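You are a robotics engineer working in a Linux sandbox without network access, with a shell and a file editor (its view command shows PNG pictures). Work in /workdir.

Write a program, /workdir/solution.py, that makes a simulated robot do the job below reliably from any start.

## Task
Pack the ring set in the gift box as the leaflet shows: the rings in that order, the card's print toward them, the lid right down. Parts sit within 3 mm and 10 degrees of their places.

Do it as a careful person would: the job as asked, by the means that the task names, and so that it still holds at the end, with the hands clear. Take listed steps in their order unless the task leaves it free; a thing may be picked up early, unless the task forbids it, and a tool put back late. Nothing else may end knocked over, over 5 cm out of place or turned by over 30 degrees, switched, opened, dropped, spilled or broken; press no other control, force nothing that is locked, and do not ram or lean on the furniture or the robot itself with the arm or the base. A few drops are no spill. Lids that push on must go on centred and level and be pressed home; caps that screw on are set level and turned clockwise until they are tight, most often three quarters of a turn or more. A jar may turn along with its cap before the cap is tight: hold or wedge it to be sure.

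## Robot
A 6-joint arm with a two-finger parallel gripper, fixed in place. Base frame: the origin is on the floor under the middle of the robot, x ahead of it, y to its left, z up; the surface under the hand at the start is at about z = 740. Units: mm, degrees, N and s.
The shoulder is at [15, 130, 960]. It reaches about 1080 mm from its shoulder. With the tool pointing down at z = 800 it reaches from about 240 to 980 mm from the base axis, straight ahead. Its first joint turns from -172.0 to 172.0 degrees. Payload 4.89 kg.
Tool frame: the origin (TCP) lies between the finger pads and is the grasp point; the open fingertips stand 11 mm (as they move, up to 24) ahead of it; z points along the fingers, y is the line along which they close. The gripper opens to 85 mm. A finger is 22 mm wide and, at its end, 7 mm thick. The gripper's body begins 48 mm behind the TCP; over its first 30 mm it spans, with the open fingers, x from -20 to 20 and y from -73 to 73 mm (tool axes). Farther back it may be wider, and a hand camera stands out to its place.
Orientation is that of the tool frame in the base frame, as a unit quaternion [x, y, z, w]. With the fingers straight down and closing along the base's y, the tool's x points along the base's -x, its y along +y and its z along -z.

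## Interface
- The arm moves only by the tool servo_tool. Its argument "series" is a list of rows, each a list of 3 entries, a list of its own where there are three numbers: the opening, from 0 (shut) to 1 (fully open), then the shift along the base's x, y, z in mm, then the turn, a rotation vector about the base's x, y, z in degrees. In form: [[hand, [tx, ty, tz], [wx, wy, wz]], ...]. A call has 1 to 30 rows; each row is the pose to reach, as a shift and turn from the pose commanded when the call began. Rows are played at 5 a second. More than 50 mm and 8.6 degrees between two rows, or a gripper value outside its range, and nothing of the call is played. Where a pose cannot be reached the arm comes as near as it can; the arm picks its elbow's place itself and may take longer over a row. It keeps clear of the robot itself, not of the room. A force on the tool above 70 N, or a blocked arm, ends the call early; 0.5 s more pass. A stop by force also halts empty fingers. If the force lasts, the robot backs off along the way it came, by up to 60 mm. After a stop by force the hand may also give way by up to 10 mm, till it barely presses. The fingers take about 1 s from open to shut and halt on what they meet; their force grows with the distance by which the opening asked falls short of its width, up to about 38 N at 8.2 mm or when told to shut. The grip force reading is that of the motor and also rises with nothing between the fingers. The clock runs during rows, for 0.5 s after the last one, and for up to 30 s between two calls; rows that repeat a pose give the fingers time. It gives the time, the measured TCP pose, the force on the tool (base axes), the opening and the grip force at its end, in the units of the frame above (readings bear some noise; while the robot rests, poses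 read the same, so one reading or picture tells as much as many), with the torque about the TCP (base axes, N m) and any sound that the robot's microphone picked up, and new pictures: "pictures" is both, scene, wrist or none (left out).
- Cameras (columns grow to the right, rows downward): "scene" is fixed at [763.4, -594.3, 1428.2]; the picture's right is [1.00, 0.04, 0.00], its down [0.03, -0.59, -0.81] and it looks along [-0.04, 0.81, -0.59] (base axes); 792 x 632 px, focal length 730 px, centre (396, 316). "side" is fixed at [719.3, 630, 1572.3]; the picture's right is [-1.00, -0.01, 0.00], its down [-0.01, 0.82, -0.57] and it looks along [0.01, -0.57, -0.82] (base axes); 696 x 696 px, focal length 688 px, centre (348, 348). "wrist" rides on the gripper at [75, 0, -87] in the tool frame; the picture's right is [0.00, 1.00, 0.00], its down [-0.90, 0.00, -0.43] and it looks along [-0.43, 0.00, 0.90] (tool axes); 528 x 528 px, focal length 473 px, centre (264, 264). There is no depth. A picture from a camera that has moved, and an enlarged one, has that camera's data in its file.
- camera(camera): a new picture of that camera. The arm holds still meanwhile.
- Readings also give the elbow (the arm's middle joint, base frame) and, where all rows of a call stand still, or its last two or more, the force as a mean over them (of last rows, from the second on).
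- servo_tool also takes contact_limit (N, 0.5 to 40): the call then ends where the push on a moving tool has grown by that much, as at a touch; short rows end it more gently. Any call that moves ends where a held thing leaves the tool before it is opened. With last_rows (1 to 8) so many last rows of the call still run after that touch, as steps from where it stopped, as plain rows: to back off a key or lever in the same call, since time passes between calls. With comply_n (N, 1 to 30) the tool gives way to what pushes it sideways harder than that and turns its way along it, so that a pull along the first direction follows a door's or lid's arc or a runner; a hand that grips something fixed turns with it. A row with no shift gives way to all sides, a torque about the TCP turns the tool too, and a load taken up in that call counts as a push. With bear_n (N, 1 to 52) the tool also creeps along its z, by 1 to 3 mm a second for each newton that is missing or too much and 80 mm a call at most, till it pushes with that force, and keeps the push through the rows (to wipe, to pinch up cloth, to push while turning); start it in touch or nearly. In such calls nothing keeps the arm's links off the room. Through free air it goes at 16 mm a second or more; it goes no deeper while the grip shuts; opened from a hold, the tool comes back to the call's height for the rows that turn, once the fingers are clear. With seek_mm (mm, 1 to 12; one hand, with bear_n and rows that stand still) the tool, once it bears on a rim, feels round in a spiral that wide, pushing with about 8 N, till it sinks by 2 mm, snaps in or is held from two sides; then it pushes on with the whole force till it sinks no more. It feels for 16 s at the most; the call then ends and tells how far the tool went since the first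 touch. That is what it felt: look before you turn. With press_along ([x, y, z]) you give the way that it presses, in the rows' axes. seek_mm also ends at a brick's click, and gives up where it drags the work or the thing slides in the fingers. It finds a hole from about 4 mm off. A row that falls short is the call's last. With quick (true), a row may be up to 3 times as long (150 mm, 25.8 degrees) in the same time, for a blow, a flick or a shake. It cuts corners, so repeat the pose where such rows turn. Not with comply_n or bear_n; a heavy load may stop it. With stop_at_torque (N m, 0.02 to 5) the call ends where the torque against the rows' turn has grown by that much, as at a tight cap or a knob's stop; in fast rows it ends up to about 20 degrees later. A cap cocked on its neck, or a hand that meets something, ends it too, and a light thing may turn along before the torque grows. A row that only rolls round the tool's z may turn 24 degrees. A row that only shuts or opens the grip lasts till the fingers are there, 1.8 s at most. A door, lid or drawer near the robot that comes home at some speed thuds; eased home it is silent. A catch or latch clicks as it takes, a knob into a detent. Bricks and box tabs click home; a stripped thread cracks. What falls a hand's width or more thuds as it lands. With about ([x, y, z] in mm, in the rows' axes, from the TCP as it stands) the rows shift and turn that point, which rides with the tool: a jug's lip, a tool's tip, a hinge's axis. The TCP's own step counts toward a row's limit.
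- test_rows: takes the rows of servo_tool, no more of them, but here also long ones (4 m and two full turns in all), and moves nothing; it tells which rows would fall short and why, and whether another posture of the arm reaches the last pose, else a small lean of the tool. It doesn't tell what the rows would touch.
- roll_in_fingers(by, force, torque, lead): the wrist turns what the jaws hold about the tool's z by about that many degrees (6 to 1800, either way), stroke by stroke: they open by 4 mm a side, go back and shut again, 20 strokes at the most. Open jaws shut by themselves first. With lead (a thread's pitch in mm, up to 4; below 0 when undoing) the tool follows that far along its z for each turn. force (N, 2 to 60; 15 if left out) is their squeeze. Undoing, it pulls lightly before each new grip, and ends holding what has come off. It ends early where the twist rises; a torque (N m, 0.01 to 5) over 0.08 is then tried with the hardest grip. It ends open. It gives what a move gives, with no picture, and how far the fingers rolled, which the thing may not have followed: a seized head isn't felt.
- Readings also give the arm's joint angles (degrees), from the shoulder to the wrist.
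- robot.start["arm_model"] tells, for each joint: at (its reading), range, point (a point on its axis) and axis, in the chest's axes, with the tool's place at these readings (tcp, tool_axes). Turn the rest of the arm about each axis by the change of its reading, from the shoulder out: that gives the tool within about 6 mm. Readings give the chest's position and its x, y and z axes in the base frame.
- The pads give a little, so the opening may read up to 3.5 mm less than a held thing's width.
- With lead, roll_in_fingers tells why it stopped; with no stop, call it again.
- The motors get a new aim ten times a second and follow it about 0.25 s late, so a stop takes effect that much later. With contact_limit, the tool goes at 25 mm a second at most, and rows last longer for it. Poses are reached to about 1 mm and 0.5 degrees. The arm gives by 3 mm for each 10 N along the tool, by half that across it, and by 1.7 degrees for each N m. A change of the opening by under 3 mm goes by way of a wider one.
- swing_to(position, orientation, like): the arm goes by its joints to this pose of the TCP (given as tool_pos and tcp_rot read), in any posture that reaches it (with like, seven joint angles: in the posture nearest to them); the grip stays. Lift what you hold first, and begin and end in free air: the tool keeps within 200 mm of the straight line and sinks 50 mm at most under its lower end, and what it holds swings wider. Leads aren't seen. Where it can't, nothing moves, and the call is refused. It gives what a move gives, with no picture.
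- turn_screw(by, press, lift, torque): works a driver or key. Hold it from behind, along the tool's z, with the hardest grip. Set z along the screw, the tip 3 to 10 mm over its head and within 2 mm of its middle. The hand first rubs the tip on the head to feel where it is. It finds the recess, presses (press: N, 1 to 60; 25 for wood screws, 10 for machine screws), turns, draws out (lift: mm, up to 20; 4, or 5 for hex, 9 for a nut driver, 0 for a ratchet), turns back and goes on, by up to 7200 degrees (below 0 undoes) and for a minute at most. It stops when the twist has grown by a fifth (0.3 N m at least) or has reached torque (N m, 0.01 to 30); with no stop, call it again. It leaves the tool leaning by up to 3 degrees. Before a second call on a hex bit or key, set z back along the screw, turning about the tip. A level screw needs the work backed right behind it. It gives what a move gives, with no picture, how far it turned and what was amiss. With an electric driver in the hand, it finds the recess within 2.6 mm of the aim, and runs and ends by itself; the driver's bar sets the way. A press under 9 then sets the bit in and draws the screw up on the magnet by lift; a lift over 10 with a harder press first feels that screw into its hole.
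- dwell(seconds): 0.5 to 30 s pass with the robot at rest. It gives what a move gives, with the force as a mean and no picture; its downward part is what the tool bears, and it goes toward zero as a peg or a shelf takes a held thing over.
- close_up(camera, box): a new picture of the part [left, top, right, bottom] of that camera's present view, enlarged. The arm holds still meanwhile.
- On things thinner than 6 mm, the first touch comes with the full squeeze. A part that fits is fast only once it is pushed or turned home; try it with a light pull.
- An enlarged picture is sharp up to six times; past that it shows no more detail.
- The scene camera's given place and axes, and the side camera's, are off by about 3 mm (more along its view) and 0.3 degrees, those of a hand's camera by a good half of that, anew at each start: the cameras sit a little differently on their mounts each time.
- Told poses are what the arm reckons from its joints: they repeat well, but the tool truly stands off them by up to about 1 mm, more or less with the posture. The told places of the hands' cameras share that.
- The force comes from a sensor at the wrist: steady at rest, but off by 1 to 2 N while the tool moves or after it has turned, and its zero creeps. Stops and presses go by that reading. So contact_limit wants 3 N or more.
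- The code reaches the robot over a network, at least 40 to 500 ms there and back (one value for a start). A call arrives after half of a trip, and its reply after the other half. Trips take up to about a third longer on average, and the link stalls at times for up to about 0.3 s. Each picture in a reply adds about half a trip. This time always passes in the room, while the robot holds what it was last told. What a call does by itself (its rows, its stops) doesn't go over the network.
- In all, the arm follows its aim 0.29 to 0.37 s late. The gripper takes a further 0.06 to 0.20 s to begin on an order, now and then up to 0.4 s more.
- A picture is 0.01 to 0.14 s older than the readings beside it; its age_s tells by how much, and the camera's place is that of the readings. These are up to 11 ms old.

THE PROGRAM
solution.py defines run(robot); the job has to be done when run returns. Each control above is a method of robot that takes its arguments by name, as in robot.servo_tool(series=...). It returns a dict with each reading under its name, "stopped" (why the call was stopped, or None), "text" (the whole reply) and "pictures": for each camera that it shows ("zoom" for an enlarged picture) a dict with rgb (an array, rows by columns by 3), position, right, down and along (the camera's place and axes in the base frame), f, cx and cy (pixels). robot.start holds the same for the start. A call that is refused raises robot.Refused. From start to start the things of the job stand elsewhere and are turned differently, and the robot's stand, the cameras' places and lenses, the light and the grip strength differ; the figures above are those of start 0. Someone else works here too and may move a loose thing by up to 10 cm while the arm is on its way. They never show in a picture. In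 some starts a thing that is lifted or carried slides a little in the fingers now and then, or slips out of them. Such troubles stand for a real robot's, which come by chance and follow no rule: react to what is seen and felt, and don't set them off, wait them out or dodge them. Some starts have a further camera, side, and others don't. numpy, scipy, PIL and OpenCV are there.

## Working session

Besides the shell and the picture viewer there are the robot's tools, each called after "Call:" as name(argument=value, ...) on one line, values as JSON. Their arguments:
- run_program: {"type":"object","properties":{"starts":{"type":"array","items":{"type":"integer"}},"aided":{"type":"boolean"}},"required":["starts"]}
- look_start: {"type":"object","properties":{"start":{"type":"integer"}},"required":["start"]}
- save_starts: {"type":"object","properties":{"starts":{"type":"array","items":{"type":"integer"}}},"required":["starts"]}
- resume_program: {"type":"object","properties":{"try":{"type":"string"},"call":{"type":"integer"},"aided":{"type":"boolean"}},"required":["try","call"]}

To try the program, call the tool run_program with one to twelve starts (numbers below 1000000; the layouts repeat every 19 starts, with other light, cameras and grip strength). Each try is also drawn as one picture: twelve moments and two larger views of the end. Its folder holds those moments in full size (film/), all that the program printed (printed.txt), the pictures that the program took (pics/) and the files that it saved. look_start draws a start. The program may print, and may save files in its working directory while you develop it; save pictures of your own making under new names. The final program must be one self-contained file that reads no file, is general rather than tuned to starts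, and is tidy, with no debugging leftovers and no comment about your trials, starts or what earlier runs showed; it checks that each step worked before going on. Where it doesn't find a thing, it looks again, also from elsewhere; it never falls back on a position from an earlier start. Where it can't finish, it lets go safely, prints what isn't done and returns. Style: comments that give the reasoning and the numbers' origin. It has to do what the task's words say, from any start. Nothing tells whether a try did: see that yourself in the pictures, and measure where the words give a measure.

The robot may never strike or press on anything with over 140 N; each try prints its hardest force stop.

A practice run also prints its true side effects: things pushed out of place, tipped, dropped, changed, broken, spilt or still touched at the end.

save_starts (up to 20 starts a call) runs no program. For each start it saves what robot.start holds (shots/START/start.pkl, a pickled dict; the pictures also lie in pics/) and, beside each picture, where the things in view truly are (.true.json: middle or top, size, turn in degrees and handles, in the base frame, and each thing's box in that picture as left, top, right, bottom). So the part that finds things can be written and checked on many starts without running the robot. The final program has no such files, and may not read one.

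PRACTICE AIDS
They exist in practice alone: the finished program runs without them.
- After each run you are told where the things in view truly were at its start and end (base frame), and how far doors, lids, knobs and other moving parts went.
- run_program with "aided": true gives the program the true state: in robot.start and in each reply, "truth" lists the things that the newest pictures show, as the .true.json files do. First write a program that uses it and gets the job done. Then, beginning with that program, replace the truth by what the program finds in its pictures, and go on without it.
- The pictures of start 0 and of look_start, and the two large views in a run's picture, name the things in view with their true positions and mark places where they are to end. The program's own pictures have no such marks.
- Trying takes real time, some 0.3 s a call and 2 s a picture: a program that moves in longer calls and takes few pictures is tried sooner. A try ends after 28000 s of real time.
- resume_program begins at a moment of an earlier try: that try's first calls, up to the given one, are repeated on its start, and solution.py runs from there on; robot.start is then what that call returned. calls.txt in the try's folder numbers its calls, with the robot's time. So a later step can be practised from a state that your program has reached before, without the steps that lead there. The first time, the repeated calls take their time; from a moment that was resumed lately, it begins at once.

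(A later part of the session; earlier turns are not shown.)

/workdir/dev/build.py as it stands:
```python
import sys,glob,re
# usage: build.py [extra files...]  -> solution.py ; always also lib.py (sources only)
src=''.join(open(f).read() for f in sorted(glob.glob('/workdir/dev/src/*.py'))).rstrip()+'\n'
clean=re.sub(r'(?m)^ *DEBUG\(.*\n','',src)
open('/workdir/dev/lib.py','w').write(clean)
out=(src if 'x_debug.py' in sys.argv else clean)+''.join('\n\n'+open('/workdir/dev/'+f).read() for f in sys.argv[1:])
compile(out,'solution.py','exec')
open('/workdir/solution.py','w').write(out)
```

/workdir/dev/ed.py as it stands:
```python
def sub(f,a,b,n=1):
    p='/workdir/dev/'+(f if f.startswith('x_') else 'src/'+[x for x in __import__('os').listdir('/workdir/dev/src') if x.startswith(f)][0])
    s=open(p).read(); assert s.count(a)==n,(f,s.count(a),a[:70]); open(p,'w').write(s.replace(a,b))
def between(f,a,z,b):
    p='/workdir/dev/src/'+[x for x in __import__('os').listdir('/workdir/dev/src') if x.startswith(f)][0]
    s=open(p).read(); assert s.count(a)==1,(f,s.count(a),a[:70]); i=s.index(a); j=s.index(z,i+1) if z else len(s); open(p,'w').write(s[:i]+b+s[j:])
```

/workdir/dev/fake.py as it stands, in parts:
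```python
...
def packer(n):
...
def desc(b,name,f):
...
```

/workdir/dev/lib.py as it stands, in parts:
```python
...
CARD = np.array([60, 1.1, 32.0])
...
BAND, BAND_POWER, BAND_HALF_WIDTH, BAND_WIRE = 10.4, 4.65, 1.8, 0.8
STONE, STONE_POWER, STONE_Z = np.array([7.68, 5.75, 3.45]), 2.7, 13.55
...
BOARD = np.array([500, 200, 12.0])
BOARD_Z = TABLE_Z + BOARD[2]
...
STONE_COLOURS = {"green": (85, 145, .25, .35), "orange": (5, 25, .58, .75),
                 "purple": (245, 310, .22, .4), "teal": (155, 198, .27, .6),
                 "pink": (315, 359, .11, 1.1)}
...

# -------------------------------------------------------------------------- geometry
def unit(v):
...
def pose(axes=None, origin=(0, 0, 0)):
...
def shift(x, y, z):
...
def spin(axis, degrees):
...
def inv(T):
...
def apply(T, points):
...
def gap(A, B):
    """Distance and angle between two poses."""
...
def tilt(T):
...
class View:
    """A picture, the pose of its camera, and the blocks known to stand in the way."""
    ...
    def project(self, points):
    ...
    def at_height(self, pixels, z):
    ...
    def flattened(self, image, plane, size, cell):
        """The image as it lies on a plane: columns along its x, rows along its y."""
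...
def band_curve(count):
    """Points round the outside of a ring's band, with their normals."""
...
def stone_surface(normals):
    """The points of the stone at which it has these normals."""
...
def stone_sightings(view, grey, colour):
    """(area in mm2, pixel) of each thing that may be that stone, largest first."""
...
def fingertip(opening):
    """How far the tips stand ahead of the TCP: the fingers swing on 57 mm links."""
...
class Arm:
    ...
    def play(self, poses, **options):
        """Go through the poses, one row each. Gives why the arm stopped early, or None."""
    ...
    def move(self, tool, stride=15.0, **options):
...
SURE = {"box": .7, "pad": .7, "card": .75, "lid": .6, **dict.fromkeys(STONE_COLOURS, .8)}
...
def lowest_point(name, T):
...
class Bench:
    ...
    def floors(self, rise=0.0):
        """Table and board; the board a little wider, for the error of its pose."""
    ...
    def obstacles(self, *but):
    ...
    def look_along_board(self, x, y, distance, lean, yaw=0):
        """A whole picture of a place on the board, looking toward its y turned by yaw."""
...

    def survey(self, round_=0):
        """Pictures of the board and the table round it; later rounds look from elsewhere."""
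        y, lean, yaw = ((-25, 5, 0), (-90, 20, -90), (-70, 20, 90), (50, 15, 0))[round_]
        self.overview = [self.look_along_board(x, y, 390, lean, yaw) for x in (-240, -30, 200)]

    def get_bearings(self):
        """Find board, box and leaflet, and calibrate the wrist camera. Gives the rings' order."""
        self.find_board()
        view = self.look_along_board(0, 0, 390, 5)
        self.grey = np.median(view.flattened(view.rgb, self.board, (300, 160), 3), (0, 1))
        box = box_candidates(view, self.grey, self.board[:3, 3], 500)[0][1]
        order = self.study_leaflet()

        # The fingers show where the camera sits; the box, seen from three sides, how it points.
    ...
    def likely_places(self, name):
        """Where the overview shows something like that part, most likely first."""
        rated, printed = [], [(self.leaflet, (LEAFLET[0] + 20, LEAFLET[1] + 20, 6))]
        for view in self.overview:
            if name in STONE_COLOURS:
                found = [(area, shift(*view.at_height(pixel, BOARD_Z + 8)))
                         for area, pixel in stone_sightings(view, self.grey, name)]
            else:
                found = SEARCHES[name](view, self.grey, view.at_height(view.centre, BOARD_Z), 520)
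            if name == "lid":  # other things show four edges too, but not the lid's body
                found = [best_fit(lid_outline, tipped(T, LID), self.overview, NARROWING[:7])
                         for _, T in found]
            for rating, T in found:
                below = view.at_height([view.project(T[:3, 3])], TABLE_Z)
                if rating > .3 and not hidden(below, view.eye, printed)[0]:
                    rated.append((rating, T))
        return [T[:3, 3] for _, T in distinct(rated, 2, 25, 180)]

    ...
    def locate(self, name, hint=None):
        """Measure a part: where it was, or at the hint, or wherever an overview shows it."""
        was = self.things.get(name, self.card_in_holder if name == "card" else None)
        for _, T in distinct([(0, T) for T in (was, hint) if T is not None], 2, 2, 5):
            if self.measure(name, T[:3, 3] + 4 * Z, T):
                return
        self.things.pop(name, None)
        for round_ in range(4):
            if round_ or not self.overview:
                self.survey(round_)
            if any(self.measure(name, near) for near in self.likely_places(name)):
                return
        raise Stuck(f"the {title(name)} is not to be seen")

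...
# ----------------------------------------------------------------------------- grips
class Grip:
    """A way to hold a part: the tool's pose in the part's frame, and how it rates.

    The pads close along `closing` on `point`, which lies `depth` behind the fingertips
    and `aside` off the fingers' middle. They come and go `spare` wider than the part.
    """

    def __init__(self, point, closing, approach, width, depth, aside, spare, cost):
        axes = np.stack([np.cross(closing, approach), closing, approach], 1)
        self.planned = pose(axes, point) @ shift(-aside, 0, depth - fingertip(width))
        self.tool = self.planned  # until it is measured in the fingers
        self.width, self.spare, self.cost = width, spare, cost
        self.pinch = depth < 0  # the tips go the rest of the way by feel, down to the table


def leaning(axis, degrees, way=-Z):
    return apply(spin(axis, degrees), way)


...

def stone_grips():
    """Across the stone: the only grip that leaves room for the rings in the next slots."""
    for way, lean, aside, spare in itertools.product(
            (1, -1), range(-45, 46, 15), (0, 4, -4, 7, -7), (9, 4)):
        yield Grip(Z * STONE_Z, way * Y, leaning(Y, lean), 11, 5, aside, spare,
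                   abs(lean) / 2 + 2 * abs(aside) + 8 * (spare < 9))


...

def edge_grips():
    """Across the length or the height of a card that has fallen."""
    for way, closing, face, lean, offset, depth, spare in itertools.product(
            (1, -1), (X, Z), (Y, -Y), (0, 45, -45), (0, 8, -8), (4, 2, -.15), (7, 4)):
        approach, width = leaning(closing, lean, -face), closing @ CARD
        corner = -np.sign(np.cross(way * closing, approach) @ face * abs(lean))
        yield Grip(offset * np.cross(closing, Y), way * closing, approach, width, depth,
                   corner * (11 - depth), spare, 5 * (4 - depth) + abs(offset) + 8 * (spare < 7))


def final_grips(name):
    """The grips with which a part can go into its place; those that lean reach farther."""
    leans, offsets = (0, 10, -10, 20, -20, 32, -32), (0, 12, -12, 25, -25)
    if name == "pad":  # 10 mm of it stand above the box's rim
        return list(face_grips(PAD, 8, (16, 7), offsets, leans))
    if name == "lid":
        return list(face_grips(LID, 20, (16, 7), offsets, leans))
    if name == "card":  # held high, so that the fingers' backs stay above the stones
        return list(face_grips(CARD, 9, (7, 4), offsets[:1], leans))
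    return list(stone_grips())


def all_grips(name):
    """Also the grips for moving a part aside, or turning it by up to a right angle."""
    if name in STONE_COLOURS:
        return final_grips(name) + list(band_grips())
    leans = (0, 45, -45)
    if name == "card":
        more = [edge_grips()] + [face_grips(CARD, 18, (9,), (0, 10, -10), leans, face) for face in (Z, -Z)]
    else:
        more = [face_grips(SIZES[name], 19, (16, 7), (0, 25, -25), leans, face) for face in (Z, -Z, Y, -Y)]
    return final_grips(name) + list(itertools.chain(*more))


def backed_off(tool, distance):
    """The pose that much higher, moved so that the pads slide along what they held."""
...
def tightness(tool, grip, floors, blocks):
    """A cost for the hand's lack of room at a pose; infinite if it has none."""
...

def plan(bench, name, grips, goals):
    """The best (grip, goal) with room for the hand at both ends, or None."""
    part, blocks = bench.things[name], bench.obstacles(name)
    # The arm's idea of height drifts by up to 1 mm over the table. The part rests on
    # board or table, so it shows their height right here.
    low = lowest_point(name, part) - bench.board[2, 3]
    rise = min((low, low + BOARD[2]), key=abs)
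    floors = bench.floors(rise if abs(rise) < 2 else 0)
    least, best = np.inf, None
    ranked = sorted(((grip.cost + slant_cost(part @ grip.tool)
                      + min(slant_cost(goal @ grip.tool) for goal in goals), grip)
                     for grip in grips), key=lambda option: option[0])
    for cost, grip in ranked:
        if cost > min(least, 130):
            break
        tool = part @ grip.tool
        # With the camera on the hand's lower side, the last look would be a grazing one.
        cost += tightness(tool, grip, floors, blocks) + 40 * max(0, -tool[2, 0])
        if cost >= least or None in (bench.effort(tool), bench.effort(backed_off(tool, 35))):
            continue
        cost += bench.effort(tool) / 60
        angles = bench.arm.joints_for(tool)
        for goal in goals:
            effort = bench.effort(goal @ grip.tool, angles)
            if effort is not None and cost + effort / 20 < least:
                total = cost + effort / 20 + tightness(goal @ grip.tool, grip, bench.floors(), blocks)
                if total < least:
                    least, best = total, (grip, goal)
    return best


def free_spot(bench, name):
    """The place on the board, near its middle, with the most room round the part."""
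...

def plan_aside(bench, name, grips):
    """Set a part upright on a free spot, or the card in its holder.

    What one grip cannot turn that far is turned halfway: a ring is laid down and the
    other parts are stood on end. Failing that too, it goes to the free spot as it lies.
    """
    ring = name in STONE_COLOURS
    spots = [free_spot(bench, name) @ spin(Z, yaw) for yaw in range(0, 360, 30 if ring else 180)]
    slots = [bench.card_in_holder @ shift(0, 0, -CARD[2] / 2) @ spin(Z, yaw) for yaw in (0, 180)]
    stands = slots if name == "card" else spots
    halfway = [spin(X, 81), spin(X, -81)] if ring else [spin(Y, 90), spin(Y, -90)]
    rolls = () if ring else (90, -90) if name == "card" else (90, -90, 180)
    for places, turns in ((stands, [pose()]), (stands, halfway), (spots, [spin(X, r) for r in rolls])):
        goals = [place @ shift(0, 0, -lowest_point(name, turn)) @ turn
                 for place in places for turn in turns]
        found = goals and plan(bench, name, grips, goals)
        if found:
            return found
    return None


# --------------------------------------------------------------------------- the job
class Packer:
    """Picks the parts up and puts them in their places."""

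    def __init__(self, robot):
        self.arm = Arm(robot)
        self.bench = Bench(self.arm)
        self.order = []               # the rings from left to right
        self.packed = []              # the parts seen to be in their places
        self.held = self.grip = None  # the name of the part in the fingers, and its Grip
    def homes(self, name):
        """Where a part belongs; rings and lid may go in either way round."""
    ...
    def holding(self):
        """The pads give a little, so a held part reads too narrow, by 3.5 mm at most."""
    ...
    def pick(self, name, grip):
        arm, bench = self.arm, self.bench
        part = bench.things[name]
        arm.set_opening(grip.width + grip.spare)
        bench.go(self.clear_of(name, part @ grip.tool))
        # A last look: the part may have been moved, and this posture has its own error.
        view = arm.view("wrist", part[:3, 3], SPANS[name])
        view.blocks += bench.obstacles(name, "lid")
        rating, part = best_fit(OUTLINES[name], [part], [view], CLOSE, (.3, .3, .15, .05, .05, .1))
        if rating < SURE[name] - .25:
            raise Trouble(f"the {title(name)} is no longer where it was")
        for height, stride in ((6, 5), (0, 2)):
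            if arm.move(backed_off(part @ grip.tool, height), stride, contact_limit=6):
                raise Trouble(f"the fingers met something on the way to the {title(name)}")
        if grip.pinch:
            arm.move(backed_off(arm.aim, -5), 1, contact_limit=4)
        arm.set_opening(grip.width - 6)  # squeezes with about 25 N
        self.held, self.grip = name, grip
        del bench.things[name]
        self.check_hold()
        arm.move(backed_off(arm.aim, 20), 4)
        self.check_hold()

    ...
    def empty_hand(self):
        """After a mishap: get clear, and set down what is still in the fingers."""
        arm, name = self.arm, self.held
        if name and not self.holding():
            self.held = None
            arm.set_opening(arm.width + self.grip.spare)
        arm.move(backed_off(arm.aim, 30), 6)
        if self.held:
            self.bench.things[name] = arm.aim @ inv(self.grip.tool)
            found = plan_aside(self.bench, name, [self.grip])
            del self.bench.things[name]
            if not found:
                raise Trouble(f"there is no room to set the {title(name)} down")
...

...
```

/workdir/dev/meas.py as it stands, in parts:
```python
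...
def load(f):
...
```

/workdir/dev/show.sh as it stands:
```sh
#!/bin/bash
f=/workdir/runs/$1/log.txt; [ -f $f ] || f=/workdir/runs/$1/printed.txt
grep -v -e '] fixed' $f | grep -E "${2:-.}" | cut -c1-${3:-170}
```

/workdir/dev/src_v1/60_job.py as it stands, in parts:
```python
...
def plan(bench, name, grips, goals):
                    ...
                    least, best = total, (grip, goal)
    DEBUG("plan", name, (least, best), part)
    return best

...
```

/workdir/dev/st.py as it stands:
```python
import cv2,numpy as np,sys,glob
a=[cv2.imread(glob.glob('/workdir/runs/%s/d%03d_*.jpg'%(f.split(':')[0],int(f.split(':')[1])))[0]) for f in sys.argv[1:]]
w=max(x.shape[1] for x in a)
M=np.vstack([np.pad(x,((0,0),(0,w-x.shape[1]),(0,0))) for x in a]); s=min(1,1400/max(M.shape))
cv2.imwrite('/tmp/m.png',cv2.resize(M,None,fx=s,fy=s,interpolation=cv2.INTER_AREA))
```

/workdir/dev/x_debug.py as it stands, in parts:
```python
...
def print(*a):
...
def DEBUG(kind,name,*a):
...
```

```bash
cd /workdir/dev && for s in 54 55; do ./show.sh 015_start$s 'card' | grep -v -e '] home' -e stock | grep -A9 -m1 'last card'; done; for s in 49 51; do echo; ./show.sh 015_start$s 'pad|Trying|NOTE' | grep -v -e '] home' -e 'as much' | sed '/pad is in its/q' | sed -n '4,$p'; done
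```

```text
[308 630s] last card #43 0.48/1 at [820.3 -28.  771.7] yaw -44.9 tilt 1.3 TRUE [821.0, -28.0, 771.0] -45.0 0 d [-0.06  0.04 -0.01 -0.   -0.    0.01]
Trying again: the card is no longer where it was.
[320 656s] expect card #44 0.84/2 at [820.5 -28.2 771.7] yaw -45.0 tilt 1.4 TRUE [821.0, -28.0, 771.0] -45.0 0 d [ 0.16  0.03  0.06  0.1  -0.02 -0.03]
[320 656s] plan card 35 w 1.1 spare 7 cost 14 slants 20 20 goal [806.89 156.93 782.63]
[323 661s] last card #45 0.79/1 at [820.5 -28.1 771.7] yaw -44.9 tilt 1.4 TRUE [821.0, -28.0, 771.0] -45.0 0 d [-0.    0.08  0.   -0.    0.    0.01]
[326 667s] gripped card w 1.2 20.7 F [-1.1, -0.8, 0.1]
[332 672s] held card #47 0.78/3 at [806.9 157.6 802.7] yaw -44.7 tilt 0.5 TRUE [807.0, 158.0, 803.0] -44.0 0 d [-0.29  0.15 -0.89  0.49  0.06 -0.17]
[335 681s] lowered card [-0.   -0.47  0.86 -0.12 -0.16 -0.34] w 0.9 20.7 F [-0.4, 0.6, 1.3]
[343 697s] expect card #48 0.98/2 at [808.  157.2 782.6] yaw -44.9 tilt 3.9 TRUE [809.0, 158.0, 783.0] -45.0 3 d [-0.11  1.06 -0.89 -3.94  0.15  0.26]
The card is in its place.
[336 628s] last card #45 0.45/1 at [784.4 -62.9 771.2] yaw -44.9 tilt 1.6 TRUE [786.0, -63.0, 771.0] -45.0 0 d [-0.06  0.07 -0.01  0.    0.    0.04]
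Trying again: the card is no longer where it was.
[348 652s] expect card #46 0.85/2 at [784.4 -63.  771.2] yaw -44.9 tilt 1.5 TRUE [786.0, -63.0, 771.0] -45.0 0 d [-0.05 -0.01 -0.07 -0.06 -0.07 -0.  ]
[348 652s] plan card 12 w 1.1 spare 7 cost 0 slants 2 0 goal [771.15 122.03 782.39]
[351 657s] last card #47 0.87/1 at [784.7 -62.6 771.2] yaw -44.9 tilt 1.5 TRUE [786.0, -63.0, 771.0] -45.0 0 d [-0.06  0.46 -0.01 -0.    0.   -0.02]
[354 662s] gripped card w 1.1 13.4 F [-0.8, -0.6, 0.3]
[360 667s] held card #49 0.68/3 at [771.8 122.8 802.9] yaw -44.7 tilt 0.5 TRUE [773.0, 123.0, 803.0] -45.0 0 d [ 0.49 -0.35 -0.73 -0.71 -0.38 -0.05]
[367 679s] lowered card [-0.06  0.14  0.13 -0.55  0.13  0.02] w 0.7 13.3 F [-0.3, 0.1, 0.8]
[375 693s] expect card #50 0.97/2 at [771.2 121.7 782. ] yaw -44.7 tilt 0.3 TRUE [772.0, 122.0, 783.0] -45.0 0 d [ 0.23  0.09 -0.5   0.18  0.38  0.03]
The card is in its place.

[69 171s] plan pad 16 w 48.0 spare 16 cost 0 slants 0 0 goal [796.21  75.1  766.74]
[73 180s] last pad #10 0.99/1 at [650.  269.7 762.9] yaw 77.4 tilt 0.2 TRUE [650.0, 269.0, 763.0] 77.0 0 d [ 0.05 -0.03 -0.06  0.    0.   -0.01]
[76 187s] gripped pad w 48.0 20.8 F [0.2, -0.2, 2.4]
   [77] NOTE stopped in row 6: the held thing left the tool; the commanded pose is  {}
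Trying again: the pad is not in the fingers.
[86 207s] stock pad w 85.2 0.1 F [-0.6, 1.1, 0.9]
[90 218s] measure pad #11 0.96/2 at [649.6 269.6 762.8] yaw 77.5 tilt 0.2 TRUE [650.0, 269.0, 763.0] 77.0 0
[98 237s] expect pad #13 0.96/2 at [649.8 269.7 762.6] yaw 77.5 tilt 0.2 TRUE [650.0, 269.0, 763.0] 77.0 0 d [ 0.14 -0.2  -0.11 -0.21 -0.11  0.01]
[98 237s] plan pad 15 w 48.0 spare 16 cost 0 slants 0 0 goal [796.21  75.1  766.74]
[101 243s] last pad #14 0.98/1 at [649.9 269.7 762.4] yaw 77.5 tilt 0.1 TRUE [650.0, 269.0, 763.0] 77.0 0 d [ 0.02 -0.03 -0.1   0.    0.01 -0.  ]
[104 250s] gripped pad w 48.0 20.3 F [-0.4, 0.4, 0.2]
[111 262s] held pad #16 0.93/3 at [796.4  74.6 788.8] yaw -44.6 tilt 0.3 TRUE [796.0, 74.0, 789.0] -45.0 0 d [ 0.32 -0.09 -0.06  0.24  0.21  0.09]
[116 275s] lowered pad [ 0.42 -0.13  0.1   0.06 -0.04 -0.15] w 48.0 20.3 F [-0.1, -0.1, 0.4]
[124 289s] expect pad #17 0.92/2 at [796.4  74.6 766.9] yaw -45.1 tilt 0.5 TRUE [796.0, 74.0, 767.0] -45.0 0 d [-0.1  -0.52  0.07  0.46  0.06 -0.04]
The pad is in its place.

[68 147s] plan pad 18 w 48.0 spare 16 cost 0 slants 10 0 goal [760.76 109.56 767.35]
[72 155s] last pad #10 0.98/1 at [671.5 302.2 761.1] yaw 83.1 tilt 10.4 TRUE [672.0, 303.0, 761.0] 83.0 10 d [ 0.05 -0.   -0.12  0.   -0.    0.  ]
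[75 161s] gripped pad w 48.1 25.3 F [0.3, 0.2, 0.0]
   [77] NOTE stopped in row 18: the held thing left the tool; the commanded pose is {}
Trying again: stopped in row 18: the held thing left the tool.
[78 169s] plan pad 4 w 48.0 spare 16 cost 0 slants 6 0 goal [662.49 223.26 763.35]
Trying again: the pad is not in the fingers.
[89 191s] stock pad w 85.3 0.2 F [0.0, 1.3, -0.2]
[93 201s] measure pad #11 0.96/2 at [695.9 251.2 763.4] yaw 48.7 tilt 0.7 TRUE [696.0, 252.0, 763.0] 49.0 0
[97 209s] expect pad #12 0.94/2 at [696.1 251.2 763.1] yaw 48.7 tilt 0.6 TRUE [696.0, 252.0, 763.0] 49.0 0 d [ 0.11 -0.06 -0.17 -0.75  0.2  -0.04]
[97 209s] plan pad 15 w 48.0 spare 16 cost 0 slants 0 0 goal [760.76 109.56 767.35]
[101 217s] last pad #13 0.98/1 at [696.  251.5 763. ] yaw 48.7 tilt 0.3 TRUE [696.0, 252.0, 763.0] 49.0 0 d [ 0.21  0.26  0.03  0.   -0.01  0.01]
[104 223s] gripped pad w 48.1 25.5 F [-0.3, 0.0, 2.4]
[111 232s] held pad #15 0.94/3 at [760.3 108.9 789.7] yaw -44.9 tilt 0.7 TRUE [760.0, 110.0, 789.0] -45.0 0 d [ 0.2   0.17 -0.24  1.03 -0.03 -0.23]
[118 242s] lowered pad [ 0.4  -0.35 10.67  0.03  0.01 -0.2 ] w 48.1 25.6 F [0.3, 0.3, -0.2]
[124 245s] held pad #17 0.95/3 at [760.7 109.4 789.2] yaw -45.4 tilt 0.1 TRUE [761.0, 110.0, 789.0] -45.0 0 d [ 0.04 -0.07 -0.13 -0.07 -0.08  0.04]
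[127 253s] lowered pad [-0.14  0.06 -0.11 -0.07  0.01  0.22] w 48.1 25.7 F [0.4, -0.2, 1.0]
[135 265s] expect pad #18 0.96/2 at [760.8 109.7 767.2] yaw -44.8 tilt 0.2 TRUE [761.0, 110.0, 767.0] -45.0 0 d [ 0.04  0.1  -0.04  0.13 -0.13  0.03]
The pad is in its place.
```

```bash
cd /workdir/dev && ./show.sh 015_start47 'purple|Trying|NOTE' | grep -v -e 'as much' -e '] home' | sed -n '/304 666s/,$p' | head -16; python3 st.py 015_start47:42 015_start47:19
```

```text
[304 666s] gripped purple w 10.8 19.7 F [-0.4, 0.0, -0.6]
   [306] NOTE stopped in row 8: the held thing left the tool; the commanded pose is  {}
Trying again: stopped in row 8: the held thing left the tool.
[315 687s] stock purple w 84.8 0.1 F [-0.6, -0.3, -0.7]
[356 782s] measure purple #42 0.91/2 at [543.2   8.1 751.1] yaw 146.4 tilt 112.5 TRUE [543.0, 7.0, 751.0] 147.0 112
[356 782s] plan purple inf
[356 782s] plan purple inf
[356 782s] plan purple inf
Trying again: the fingers have no room at the purple ring.
[362 797s] stock purple w 84.8 0.1 F [-0.6, -1.2, -0.6]
[366 807s] expect purple #43 0.93/2 at [543.5   8.1 750.8] yaw 148.1 tilt 113.7 TRUE [543.0, 7.0, 751.0] 147.0 112 d [ 0.09  0.07  0.27 -0.37  1.21 -0.42]
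[370 815s] expect purple #44 0.92/2 at [543.2   8.1 750.9] yaw 146.8 tilt 112.7 TRUE [543.0, 7.0, 751.0] 147.0 112 d [ 0.07 -0.09 -0.18  0.17 -0.97  0.32]
[370 815s] plan purple inf
[370 815s] plan purple inf
[370 815s] plan purple inf
Trying again: the fingers have no room at the purple ring.
```

View /tmp/m.png

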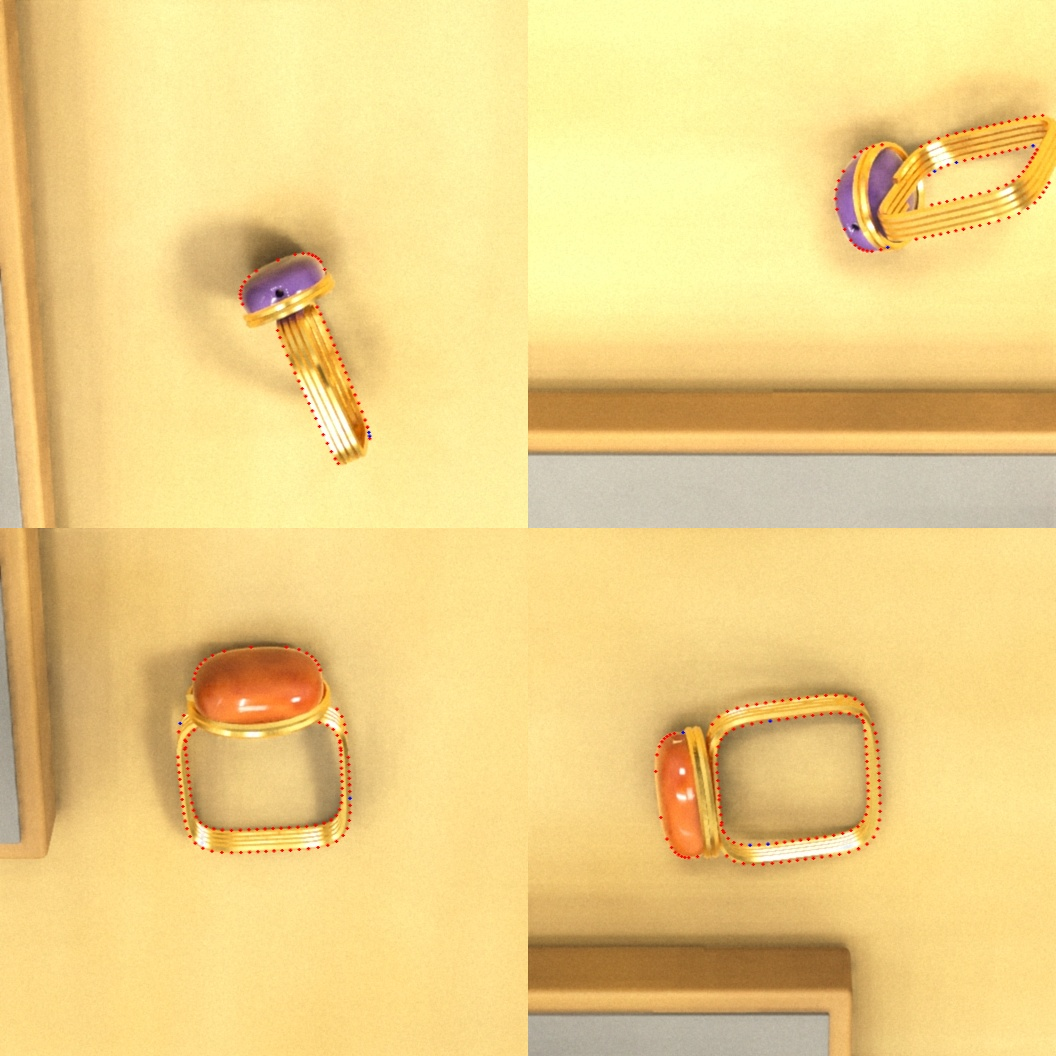

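```bash
cd /workdir/dev && sed -n '/^\[315/,/^\[356/p' ../runs/015_start47/log.txt | cut -c1-150; sed -n '308,357p' ../runs/015_start47/calls.txt | cut -c1-70 | awk '{printf "%s %s %s %s | ", $1,$2,$3,$4}'; ls ../runs/015_start47/pics | grep png | tail -5; ls ../runs/015_start47/pics | wc -l
```

```text
[315 687s] stock purple w 84.8 0.1 F [-0.6, -0.3, -0.7]
[356 782s] measure purple #42 0.91/2 at [543.2   8.1 751.1] yaw 146.4 tilt 112.5 TRUE [543.0, 7.0, 751.0] 147.0 112
308 673.7 s servo_tool | 309 677.1 s servo_tool | 310 679.3 s servo_tool | 311 679.6 s camera | 312 683.2 s servo_tool | 313 683.6 s camera | 314 687.2 s servo_tool | 315 687.5 s camera | 316 692.8 s servo_tool | 317 693.9 s servo_tool | 318 694.3 s camera | 319 697.9 s servo_tool | 320 698.2 s camera | 321 701.8 s servo_tool | 322 702.1 s camera | 323 707.4 s servo_tool | 324 712.4 s servo_tool | 325 714.7 s servo_tool | 326 715.1 s camera | 327 718.5 s servo_tool | 328 718.8 s camera | 329 722.4 s servo_tool | 330 722.8 s camera | 331 728.2 s servo_tool | 332 729.8 s servo_tool | 333 730.1 s camera | 334 733.7 s servo_tool | 335 734.0 s camera | 336 737.6 s servo_tool | 337 738.0 s camera | 338 743.2 s servo_tool | 339 744.4 s servo_tool | 340 744.7 s camera | 341 748.1 s servo_tool | 342 748.5 s camera | 343 752.1 s servo_tool | 344 752.4 s camera | 345 757.7 s servo_tool | 346 762.6 s servo_tool | 347 765.0 s servo_tool | 348 765.3 s camera | 349 768.9 s servo_tool | 350 769.3 s camera | 351 772.9 s servo_tool | 352 773.2 s camera | 353 777.5 s servo_tool | 354 777.9 s close_up | 355 782.5 s servo_tool | 356 782.8 s close_up | 357 789.3 s servo_tool | 582_wrist.png
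584_zoom.png
586_zoom.png
588_zoom.png
590_zoom.png
436
```

```bash
cd /workdir/dev && ls ../runs/015_start47/pics | grep png | awk -F_ '$1>330 && $1<400' | tr '\n' ' '; cat ../runs/015_start47/pics/582_wrist.json; cat > pic.py <<'EOF'
from ds import *
import json
def pic(run,n):
    f=glob.glob(f'../runs/{run}/pics/{n:03d}_*.png')[0]; j=json.load(open(f[:-4]+'.json')); return f,j
EOF
```

```text
332_wrist.png 334_wrist.png 336_wrist.png 339_zoom.png 341_zoom.png 344_zoom.png 354_wrist.png 357_wrist.png 359_wrist.png 362_wrist.png 364_wrist.png 366_wrist.png 370_wrist.png 372_wrist.png 375_wrist.png 378_wrist.png 380_wrist.png 382_wrist.png 385_wrist.png 387_wrist.png 389_wrist.png 394_wrist.png 396_wrist.png 398_wrist.png {"position": [761.9, -99.3, 1139.8], "right": [-0.7095, 0.7047, -0.0003], "down": [0.702, 0.7068, 0.0873], "along": [0.0618, 0.0618, -0.9962], "f": 472.7, "cx": 264.0, "cy": 264.0, "age_s": 0.116}
```

```bash
cd /workdir/dev && cat > pic.py <<'EOF'
from ds import *
import json
def pic(run,n):
    f=glob.glob(f'../runs/{run}/pics/{n:03d}_*.png')[0]; j=json.load(open(f[:-4]+'.json')); j['rgb']=cv2.imread(f)[...,::-1].copy(); return View(j,pose())
EOF
python3 - <<'EOF'
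from pic import *
ims=[];crops=[]
for n in (357,364,372,380,396):
    v=pic('015_start47',n); p=v.project(np.array([543,8,748.])); print(n,p)
    g=np.median(v.flattened(v.rgb,shift(662,82,752)@spin(Z,-45),(100,100),3),(0,1))
    print(g,stone_sightings(v,g,'purple'))
    im=v.rgb.copy(); crops.append(cv2.resize(cv2.getRectSubPix(im,(60,60),tuple(p)),(280,280),interpolation=cv2.INTER_NEAREST)); cv2.circle(im,tuple(np.int32(p)),25,(255,0,0)); ims.append(cv2.resize(im,(280,280)))
cv2.imwrite('/tmp/m.png',np.vstack([np.hstack(ims),np.hstack(crops)])[...,::-1])
EOF
```

```text
357 [263.94 122.64]
[154. 148. 135.] []
364 [205. 262.]
[152. 147. 133.] []
372 [344.59 262.52]
[175. 168. 153.] []
380 [263.3   13.83]
[153. 147. 133.] [(np.float64(136.50871115593444), array([215.65, 514.53]))]
396 [344.71 261.7 ]
[167. 160. 146.] []
```

View /tmp/m.png

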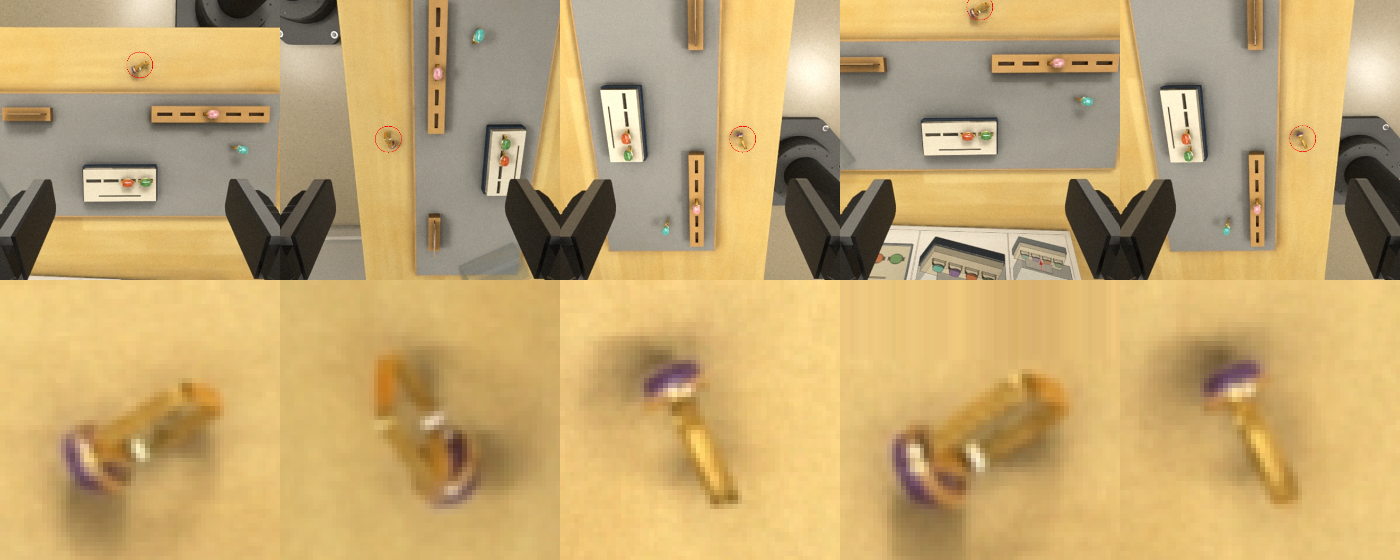

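```bash
cd /workdir/dev && cat > e_tmp.py <<'EOF'
from ed import *
between('60','class Grip:','def leaning(','''class Grip:
    """A way to hold a part: the tool's pose in the part's frame, and how it rates.

    The pads close along `closing` on `point`, which lies `depth` behind the fingertips
    and `aside` off the fingers' middle. They come and go `spare` wider than the part.
    For a pinch, the tips first go on down by feel to what the part lies on.
    """

    def __init__(self, point, closing, approach, width, depth, aside, spare, cost, pinch=False):
        axes = np.stack([np.cross(closing, approach), closing, approach], 1)
        self.planned = pose(axes, point) @ shift(-aside, 0, depth - fingertip(width))
        self.tool = self.planned  # until it is measured in the fingers
        self.width, self.spare, self.cost, self.pinch = width, spare, cost, pinch


''')
between('60','def stone_grips():','def edge_grips():','''# (depth, aside) at the corners of the tips: a slanting finger gets low with those alone.
CORNER_HOLDS = [(edge, side * (11 - edge)) for edge in (5, 3.5, 2.6, 2.1, 1.7) for side in (1, -1)]


def stone_grips(leans):
    """Across the stone: the only grip that leaves room for the rings in the next slots."""
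    for way, lean, aside, spare in itertools.product((1, -1), leans, (0, 4, -4, 7, -7), (9, 4)):
        yield Grip(Z * STONE_Z, way * Y, leaning(Y, lean), 11, 5, aside, spare,
                   min(abs(lean), 60) / 2 + 2 * abs(aside) + 8 * (spare < 9))


def band_grips():
    """Across the band's two flat sides, from any direction: for rings that lie or lean."""
    for way, lean, height, (depth, aside), spare in itertools.product(
            (1, -1), range(0, 360, 10), (2, 5), CORNER_HOLDS + [(5, 0), (2.5, 0)], (9, 4)):
        yield Grip(Z * height, way * X, leaning(X, lean), 2 * BAND, depth, aside, spare,
                   30 / depth + abs(aside) / 2 + height + 8 * (spare < 9))


def hoop_grips():
    """Across the band's width, away from the stone: for rings that stand on their side."""
    for way, lean, spare in itertools.product((1, -1), range(90, 271, 15), (9, 4)):
        approach = leaning(Y, lean)
        yield Grip(-4 * Z - 4 * approach, way * Y, approach, 2 * BAND_HALF_WIDTH, 0, 0, spare,
                   25 + 8 * (spare < 9))


def span_grips():
    """Down on a lying ring and across it at any angle: for tight places."""
    band, normals = band_curve(64)
    rim = np.r_[band, stone_surface(normals)] * [1, 0, 1]
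    for closing in (leaning(Y, angle) for angle in range(0, 360, 15)):
        ends = rim[np.argsort(rim @ closing)[[0, -1]]]
        width, skew = (round(np.ptp(ends @ way), 1) for way in (closing, np.cross(closing, Y)))
        # A lying ring rests on band and stone, and so slopes by 9 degrees.
        for side, slope, aside, spare in itertools.product((Y, -Y), (-9, 9), (0, 1, -1), (9, 4)):
            if skew < width / 3:  # or it would twist out of the fingers
                yield Grip(ends.mean(0), leaning(X, slope, closing), leaning(X, slope, side), width,
                           2, aside * (8 - skew / 2), spare,
                           30 + 2 * skew + 6 * abs(aside) + 8 * (spare < 9), pinch=True)


''')
sub('60','''                   corner * (11 - depth), spare, 5 * (4 - depth) + abs(offset) + 8 * (spare < 7))''','''                   corner * (11 - depth), spare, 5 * (4 - depth) + abs(offset) + 8 * (spare < 7),
                   pinch=depth < 0)''')
sub('60','''    return list(stone_grips())
''','''    return list(stone_grips(range(-45, 46, 15)))
''')
between('60','''    if name in STONE_COLOURS:
        return final_grips(name) + list(band_grips())''','''        more = [edge_grips()]''','''    leans = (0, 45, -45)
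    if name in STONE_COLOURS:
        more = [band_grips(), span_grips(), hoop_grips(), stone_grips((60, -60, 90, -90))]
    elif name == "card":
''')
between('60','''    rolls = () if ring else''','''        goals = [place @''','''    if ring:  # set down leaning by 30 degrees, it falls flat
        lies = pose(bench.things[name][:3, :3])
        flat = [spin(np.cross(lies[:3, 1], Z), roll) @ lies for roll in (30, -30)]
    else:
        flat = [spin(X, roll) for roll in ((90, -90) if name == "card" else (90, -90, 180))]
    for places, turns in ((stands, [pose()]), (stands, halfway), (spots, flat)):
''')
sub('60','''            arm.move(backed_off(arm.aim, -5), 1, contact_limit=4)
''','''            arm.move(backed_off(arm.aim, -5), 1, contact_limit=4)
            arm.move(arm.measured)
            grip.planned = grip.tool = inv(part) @ arm.aim
''')
sub('60','''        if name and not self.holding():
            self.held = None''','''        arm.play([arm.aim] * 4)  # fingers that have lost a part take a while to shut
        if name and not self.holding():
            self.held = None''')
# enlarged survey pictures
between('50','    def survey(self','    def get_bearings','''    def survey(self, round_=0, enlarged=False):
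        """Pictures of the board and the table round it; later rounds look from elsewhere.

        Enlarged, their quarters show even the sliver of a stone that its band covers.
        """
        y, lean, yaw = ((-25, 5, 0), (-90, 20, -90), (-70, 20, 90), (50, 15, 0))[round_]
        self.overview = []
        for x in (-240, -30, 200):
            view = self.look_along_board(x, y, 390, lean, yaw)
            self.overview.append(view)
            for quarter in itertools.product((.25, .75), repeat=2) if enlarged else ():
                middle = view.at_height(view.size * quarter, BOARD_Z)
                self.overview.append(self.arm.view("wrist", middle, .6 * view.depth(middle)))

''')
sub('50','''                self.survey(round_)
''','''                self.survey(round_, enlarged=name in STONE_COLOURS)
''')
EOF
python3 e_tmp.py; python3 build.py x_debug.py
cat > p2.py <<'EOF'
from fake import *
rng=np.random.default_rng(int(sys.argv[1])); pts=np.r_[band_curve(40)[0]+Y*1.8,band_curve(40)[0]-Y*1.8,stone_surface(unit(rng.normal(size=(60,3))))]
for it in range(int(sys.argv[2])):
    n=rng.integers(19); p=packer(n); b=p.bench; b.things['pad']=p.homes('pad')[0]
    for c in ('green','orange','teal'): b.things[c]=p.homes(c)[0]
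    kind=rng.choice(['lie','lie','side','112','down'])
    R0={'lie':spin(X,81),'side':spin(Y,90),'112':spin(Y,112),'down':spin(X,173)}[kind]
    while 1:
        x,y=rng.uniform(-280,100),rng.uniform(-140,80); z=0 if abs(x)<250 and abs(y)<100 else -12
        T=b.board@shift(x,y,z-lowest_point('purple',R0))@spin(Z,rng.uniform(0,360))@R0
        room=b.room(apply(T,pts),b.obstacles('purple')+[(b.board@shift(0,0,-6),BOARD)]*(z<0))
        if 0<room<(6 if kind=='lie' else 20): break
    b.things['purple']=T; name='purple'; s=''; t0=time.time()
    for k in range(4):
        f=plan(b,name,final_grips(name),p.homes(name))
        if f: s+=' FINAL '; break
        f=plan_aside(b,name,all_grips(name)); s+=' aside '+desc(b,name,f)
        if not f or tilt(f[1])>1 : break
        b.things[name]=f[1]
    print(n,kind,'%.0f %.0f room %.0f'%(x,y,room),'%.0fs'%(time.time()-t0),s,flush=True)
EOF
export OMP_NUM_THREADS=1 OPENBLAS_NUM_THREADS=1; timeout 500 python3 p2.py 1 16 > /tmp/a.txt & timeout 500 python3 p2.py 2 16 > /tmp/b.txt; wait; cat /tmp/a.txt /tmp/b.txt
```

```text
8 down -274 -73 room 13 21s  aside w21 c29 s23/69->81
7 lie -270 -42 room 4 3s  aside w29 c37 s0/0->81
18 side -232 -91 room 8 1s  aside w11 c30 s45/45->0 FINAL 
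2 lie -214 -98 room 4 8s  aside w21 c29 s41/40->0 FINAL 
6 side 84 70 room 10 3s  aside NONE
6 112 -170 -119 room 6 1s  aside w11 c44 s52/60->0 FINAL 
10 112 -272 -122 room 17 5s  aside w4 c25 s7/31->109
7 side -272 42 room 5 5s  aside w4 c25 s0/30->90
5 lie -237 -37 room 4 1s  aside w21 c21 s41/40->0 FINAL 
13 112 80 -63 room 18 1s  aside w11 c44 s67/45->0 FINAL 
7 lie -74 -93 room 5 5s  aside w29 c37 s0/0->81
17 lie -43 -30 room 6 2s  aside w21 c21 s41/40->0 FINAL 
9 down -260 42 room 5 18s  aside w21 c21 s33/59->81
3 down -23 -95 room 19 78s  aside w21 c29 s37/69->81
18 side -117 -113 room 9 4s  aside w4 c25 s0/30->90
0 112 -185 -118 room 10 4s  aside w4 c25 s8/31->109
3 lie -145 -98 room 4 9s  aside w21 c14 s1/1->81
9 lie 24 -5 room 6 4s  aside w27 c37 s0/0->81
4 down 86 77 room 17 63s  aside w21 c8 s13/43->157
15 side -114 -89 room 1 4s  aside w4 c33 s15/33->90
3 lie -263 -3 room 2 2s  aside w27 c37 s0/0->81
2 lie 68 62 room 0 4s  aside w29 c31 s0/0->81
6 112 -188 -128 room 20 1s  aside w11 c52 s52/60->0 FINAL 
10 down -30 -91 room 13 57s  aside w21 c11 s17/13->157
14 lie -3 -116 room 4 3s  aside w29 c31 s0/0->81
7 side -23 -112 room 4 1s  aside w11 c30 s45/45->0 FINAL 
9 lie -203 -91 room 2 4s  aside w29 c37 s0/0->81
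15 down -276 -97 room 15 32s  aside w21 c21 s23/69->81
4 down -128 -25 room 18 36s  aside w21 c21 s23/69->81
15 down -18 -117 room 9 52s  aside w21 c21 s37/69->81
4 down -66 -97 room 15 14s  aside w21 c21 s43/49->81
10 lie -262 2 room 1 2s  aside w27 c37 s0/0->81
```

```bash
cd /workdir/dev && cat > e_tmp.py <<'EOF'
from ed import *
sub('60','''def plan(bench, name, grips, goals):
    """The best (grip, goal) with room for the hand at both ends, or None."""''','''def plan(bench, name, grips, goals, limit=140):
    """The cheapest (grip, goal) under the limit with room for the hand at both ends, or None."""''')
sub('60','''    least, best = np.inf, None
''','''    least, best = limit, None
''')
sub('60','''        if cost > min(least, 130):''','''        if cost > least:''')
between('60','''            effort = bench.effort(goal @ grip.tool, angles)''','''    DEBUG("plan"''','''            total = cost + tightness(goal @ grip.tool, grip, bench.floors(), blocks)
            effort = bench.effort(goal @ grip.tool, angles) if total < least else None
            if effort is not None and total + effort / 20 < least:
                least, best = total + effort / 20, (grip, goal)
''')
between('60','def plan_aside(','# ------------------------------------------------------------------------','''def plan_aside(bench, name, grips):
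    """Set a part upright on a free spot, or the card in its holder.

    What one grip cannot turn that far is turned part of the way. A ring is laid down, or
    set down leaning by 40 degrees so that it falls flat; other parts go on end or side.
    """
    ring = name in STONE_COLOURS
    spots = [free_spot(bench, name) @ spin(Z, yaw) for yaw in range(0, 360, 30 if ring else 180)]
    slots = [bench.card_in_holder @ shift(0, 0, -CARD[2] / 2) @ spin(Z, yaw) for yaw in (0, 180)]
    stands = slots if name == "card" else spots
    choices = [(stands, [pose()])]
    if ring:
        lies = pose(bench.things[name][:3, :3])
        toppling = [spin(np.cross(lies[:3, 1], Z), roll) @ lies for roll in (40, -40)]
        choices += [(spots, [spin(X, 81), spin(X, -81)]), (spots, toppling)]
    else:
        rolls = (90, -90) if name == "card" else (90, -90, 180)
        choices += [(stands, [spin(Y, 90), spin(Y, -90)]), (spots, [spin(X, r) for r in rolls])]
    # Costs above 90 mean a hand that leans by over 50 degrees: those come last.
    for limit, (places, turns) in itertools.product((90, 140), choices):
        goals = [place @ shift(0, 0, -lowest_point(name, turn)) @ turn
                 for place in places for turn in turns]
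        if all(gap(goal, bench.things[name])[0] > 8 or gap(goal, bench.things[name])[1] > 20 for goal in goals):
            found = plan(bench, name, grips, goals, limit)
            if found:
                return found
    return None


''')
EOF
python3 e_tmp.py; cat >> x_debug.py <<'EOF'
EOF
cat > x_drop.py <<'EOF'
import os
_rng=np.random.default_rng(int.from_bytes(os.urandom(4),'little'))
DROP={'pad':.6,'card':1,'lid':.7,'green':.2,'orange':.2,'purple':.2,'teal':.2}
CAP=1100
_carry=Packer.carry
def _c(self,goal,above):
    p=DROP.pop(self.held,0)
    if _rng.random()<p:
        real=self.arm.robot; name=self.held
        class Once:
            def servo_tool(s,series,**k):
                if len(series)<8: return real.servo_tool(series=series,**k)
                self.arm.robot=real
                n=int(_rng.integers(min(5,len(series)-2),len(series)))
                print('Trace DROP',name,'row',n,'of',len(series))
                rows=[[r[0] if i<n else min(1,r[0]+.13),r[1],r[2]] for i,r in enumerate(series[:n+3])]
                r=dict(real.servo_tool(series=rows,**k)); r['stopped']='injected drop'; return r
            def __getattr__(s,n): return getattr(real,n)
        self.arm.robot=Once()
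    _carry(self,goal,above)
Packer.carry=_c
EOF
python3 build.py x_debug.py x_drop.py; export OMP_NUM_THREADS=1 OPENBLAS_NUM_THREADS=1; timeout 500 python3 p2.py 2 16 > /tmp/a.txt & timeout 500 python3 p1.py 0 1 2 9 16 > /tmp/b.txt; wait; cat /tmp/a.txt /tmp/b.txt; python3 st.py 015_start54:43 015_start55:45
```

```text
3 lie -145 -98 room 4 2s  aside w21 c14 s1/1->81
9 lie 24 -5 room 6 2s  aside w27 c37 s0/0->81
4 down 86 77 room 17 4s  aside w21 c8 s17/23->147
15 side -114 -89 room 1 2s  aside w4 c33 s15/42->90
3 lie -263 -3 room 2 2s  aside w27 c37 s0/0->81
2 lie 68 62 room 0 2s  aside w29 c31 s0/0->81
6 112 -188 -128 room 20 2s  aside w4 c25 s8/41->107
10 down -30 -91 room 13 7s  aside w21 c11 s17/23->147
14 lie -3 -116 room 4 2s  aside w29 c31 s0/0->81
7 side -23 -112 room 4 2s  aside w4 c25 s0/40->90
9 lie -203 -91 room 2 2s  aside w29 c37 s0/0->81
15 down -276 -97 room 15 7s  aside w21 c8 s17/23->147
4 down -128 -25 room 18 6s  aside w21 c8 s23/17->133
15 down -18 -117 room 9 7s  aside w21 c8 s13/27->133
4 down -66 -97 room 15 3s  aside w21 c21 s43/49->81
10 lie -262 2 room 1 2s  aside w27 c37 s0/0->81
0 14s green[t173]: aside w21 c8 s16/25->135 aside w21 c21 s25/29->81 aside w21 c21 s41/40->0 FINAL w11 c0 s0/0->0 | orange[t49]: aside w21 c21 s29/20->0 FINAL w11 c0 s0/0->0 | teal[t81]: aside w21 c21 s41/40->0 FINAL w11 c0 s0/0->0 | lid[t10]: FINAL w55 c14 s17/20->0
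1 5s green[t80]: aside w21 c14 s1/1->81 aside w21 c21 s41/40->0 FINAL w11 c0 s0/0->0 | teal[t81]: aside w21 c21 s51/30->0 FINAL w11 c0 s0/0->0 | lid[t10]: FINAL w55 c0 s10/0->0
2 11s green[t81]: aside w21 c17 s1/1->81 aside w21 c21 s41/40->0 FINAL w11 c0 s0/0->0 | orange[t81]: aside w21 c21 s41/40->0 FINAL w11 c0 s0/0->0 | purple[t81]: aside w21 c14 s1/1->81 aside w21 c21 s41/40->0 FINAL w11 c0 s0/0->0 | lid[t1]: FINAL w55 c22 s32/32->0
9 3s orange[t82]: aside w29 c31 s1/0->81 aside w21 c21 s41/40->0 FINAL w11 c0 s0/0->0 | lid[t0]: FINAL w55 c0 s0/0->0
16 5s orange[t81]: aside w21 c21 s51/30->0 FINAL w11 c0 s0/0->0 | teal[t82]: aside w21 c14 s2/1->81 aside w21 c21 s41/40->0 FINAL w11 c0 s0/0->0 | lid[t0]: FINAL w55 c0 s0/0->0
```

View /tmp/m.png

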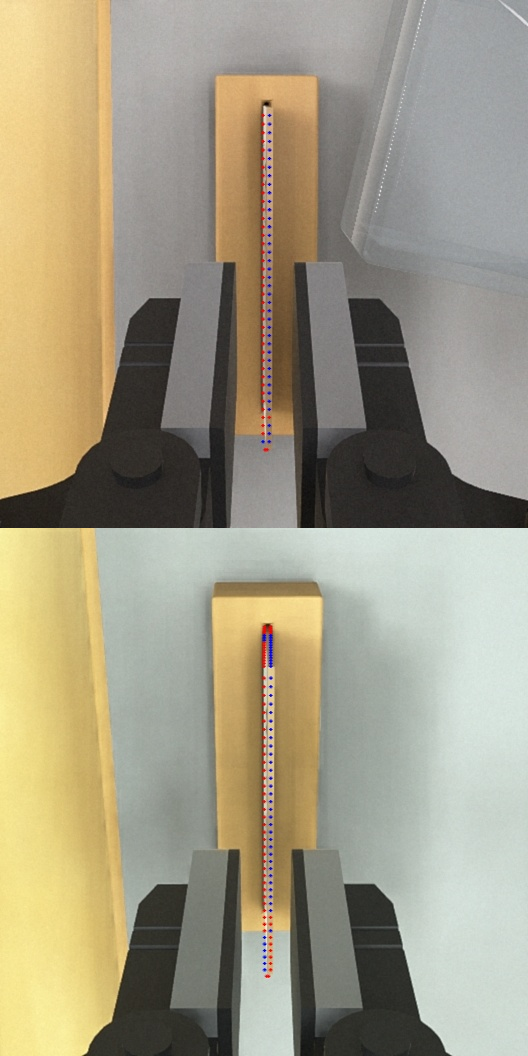

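```bash
cd /workdir/dev && cat > e_tmp.py <<'EOF'
from ed import *
sub('60','''        if rating < SURE[name] - .25:
''','''        if rating < (.55 if name in STONE_COLOURS else .3):  # of the card, one edge may show
''')
EOF
python3 e_tmp.py; python3 build.py x_debug.py x_drop.py
```

```text
(no output)
```

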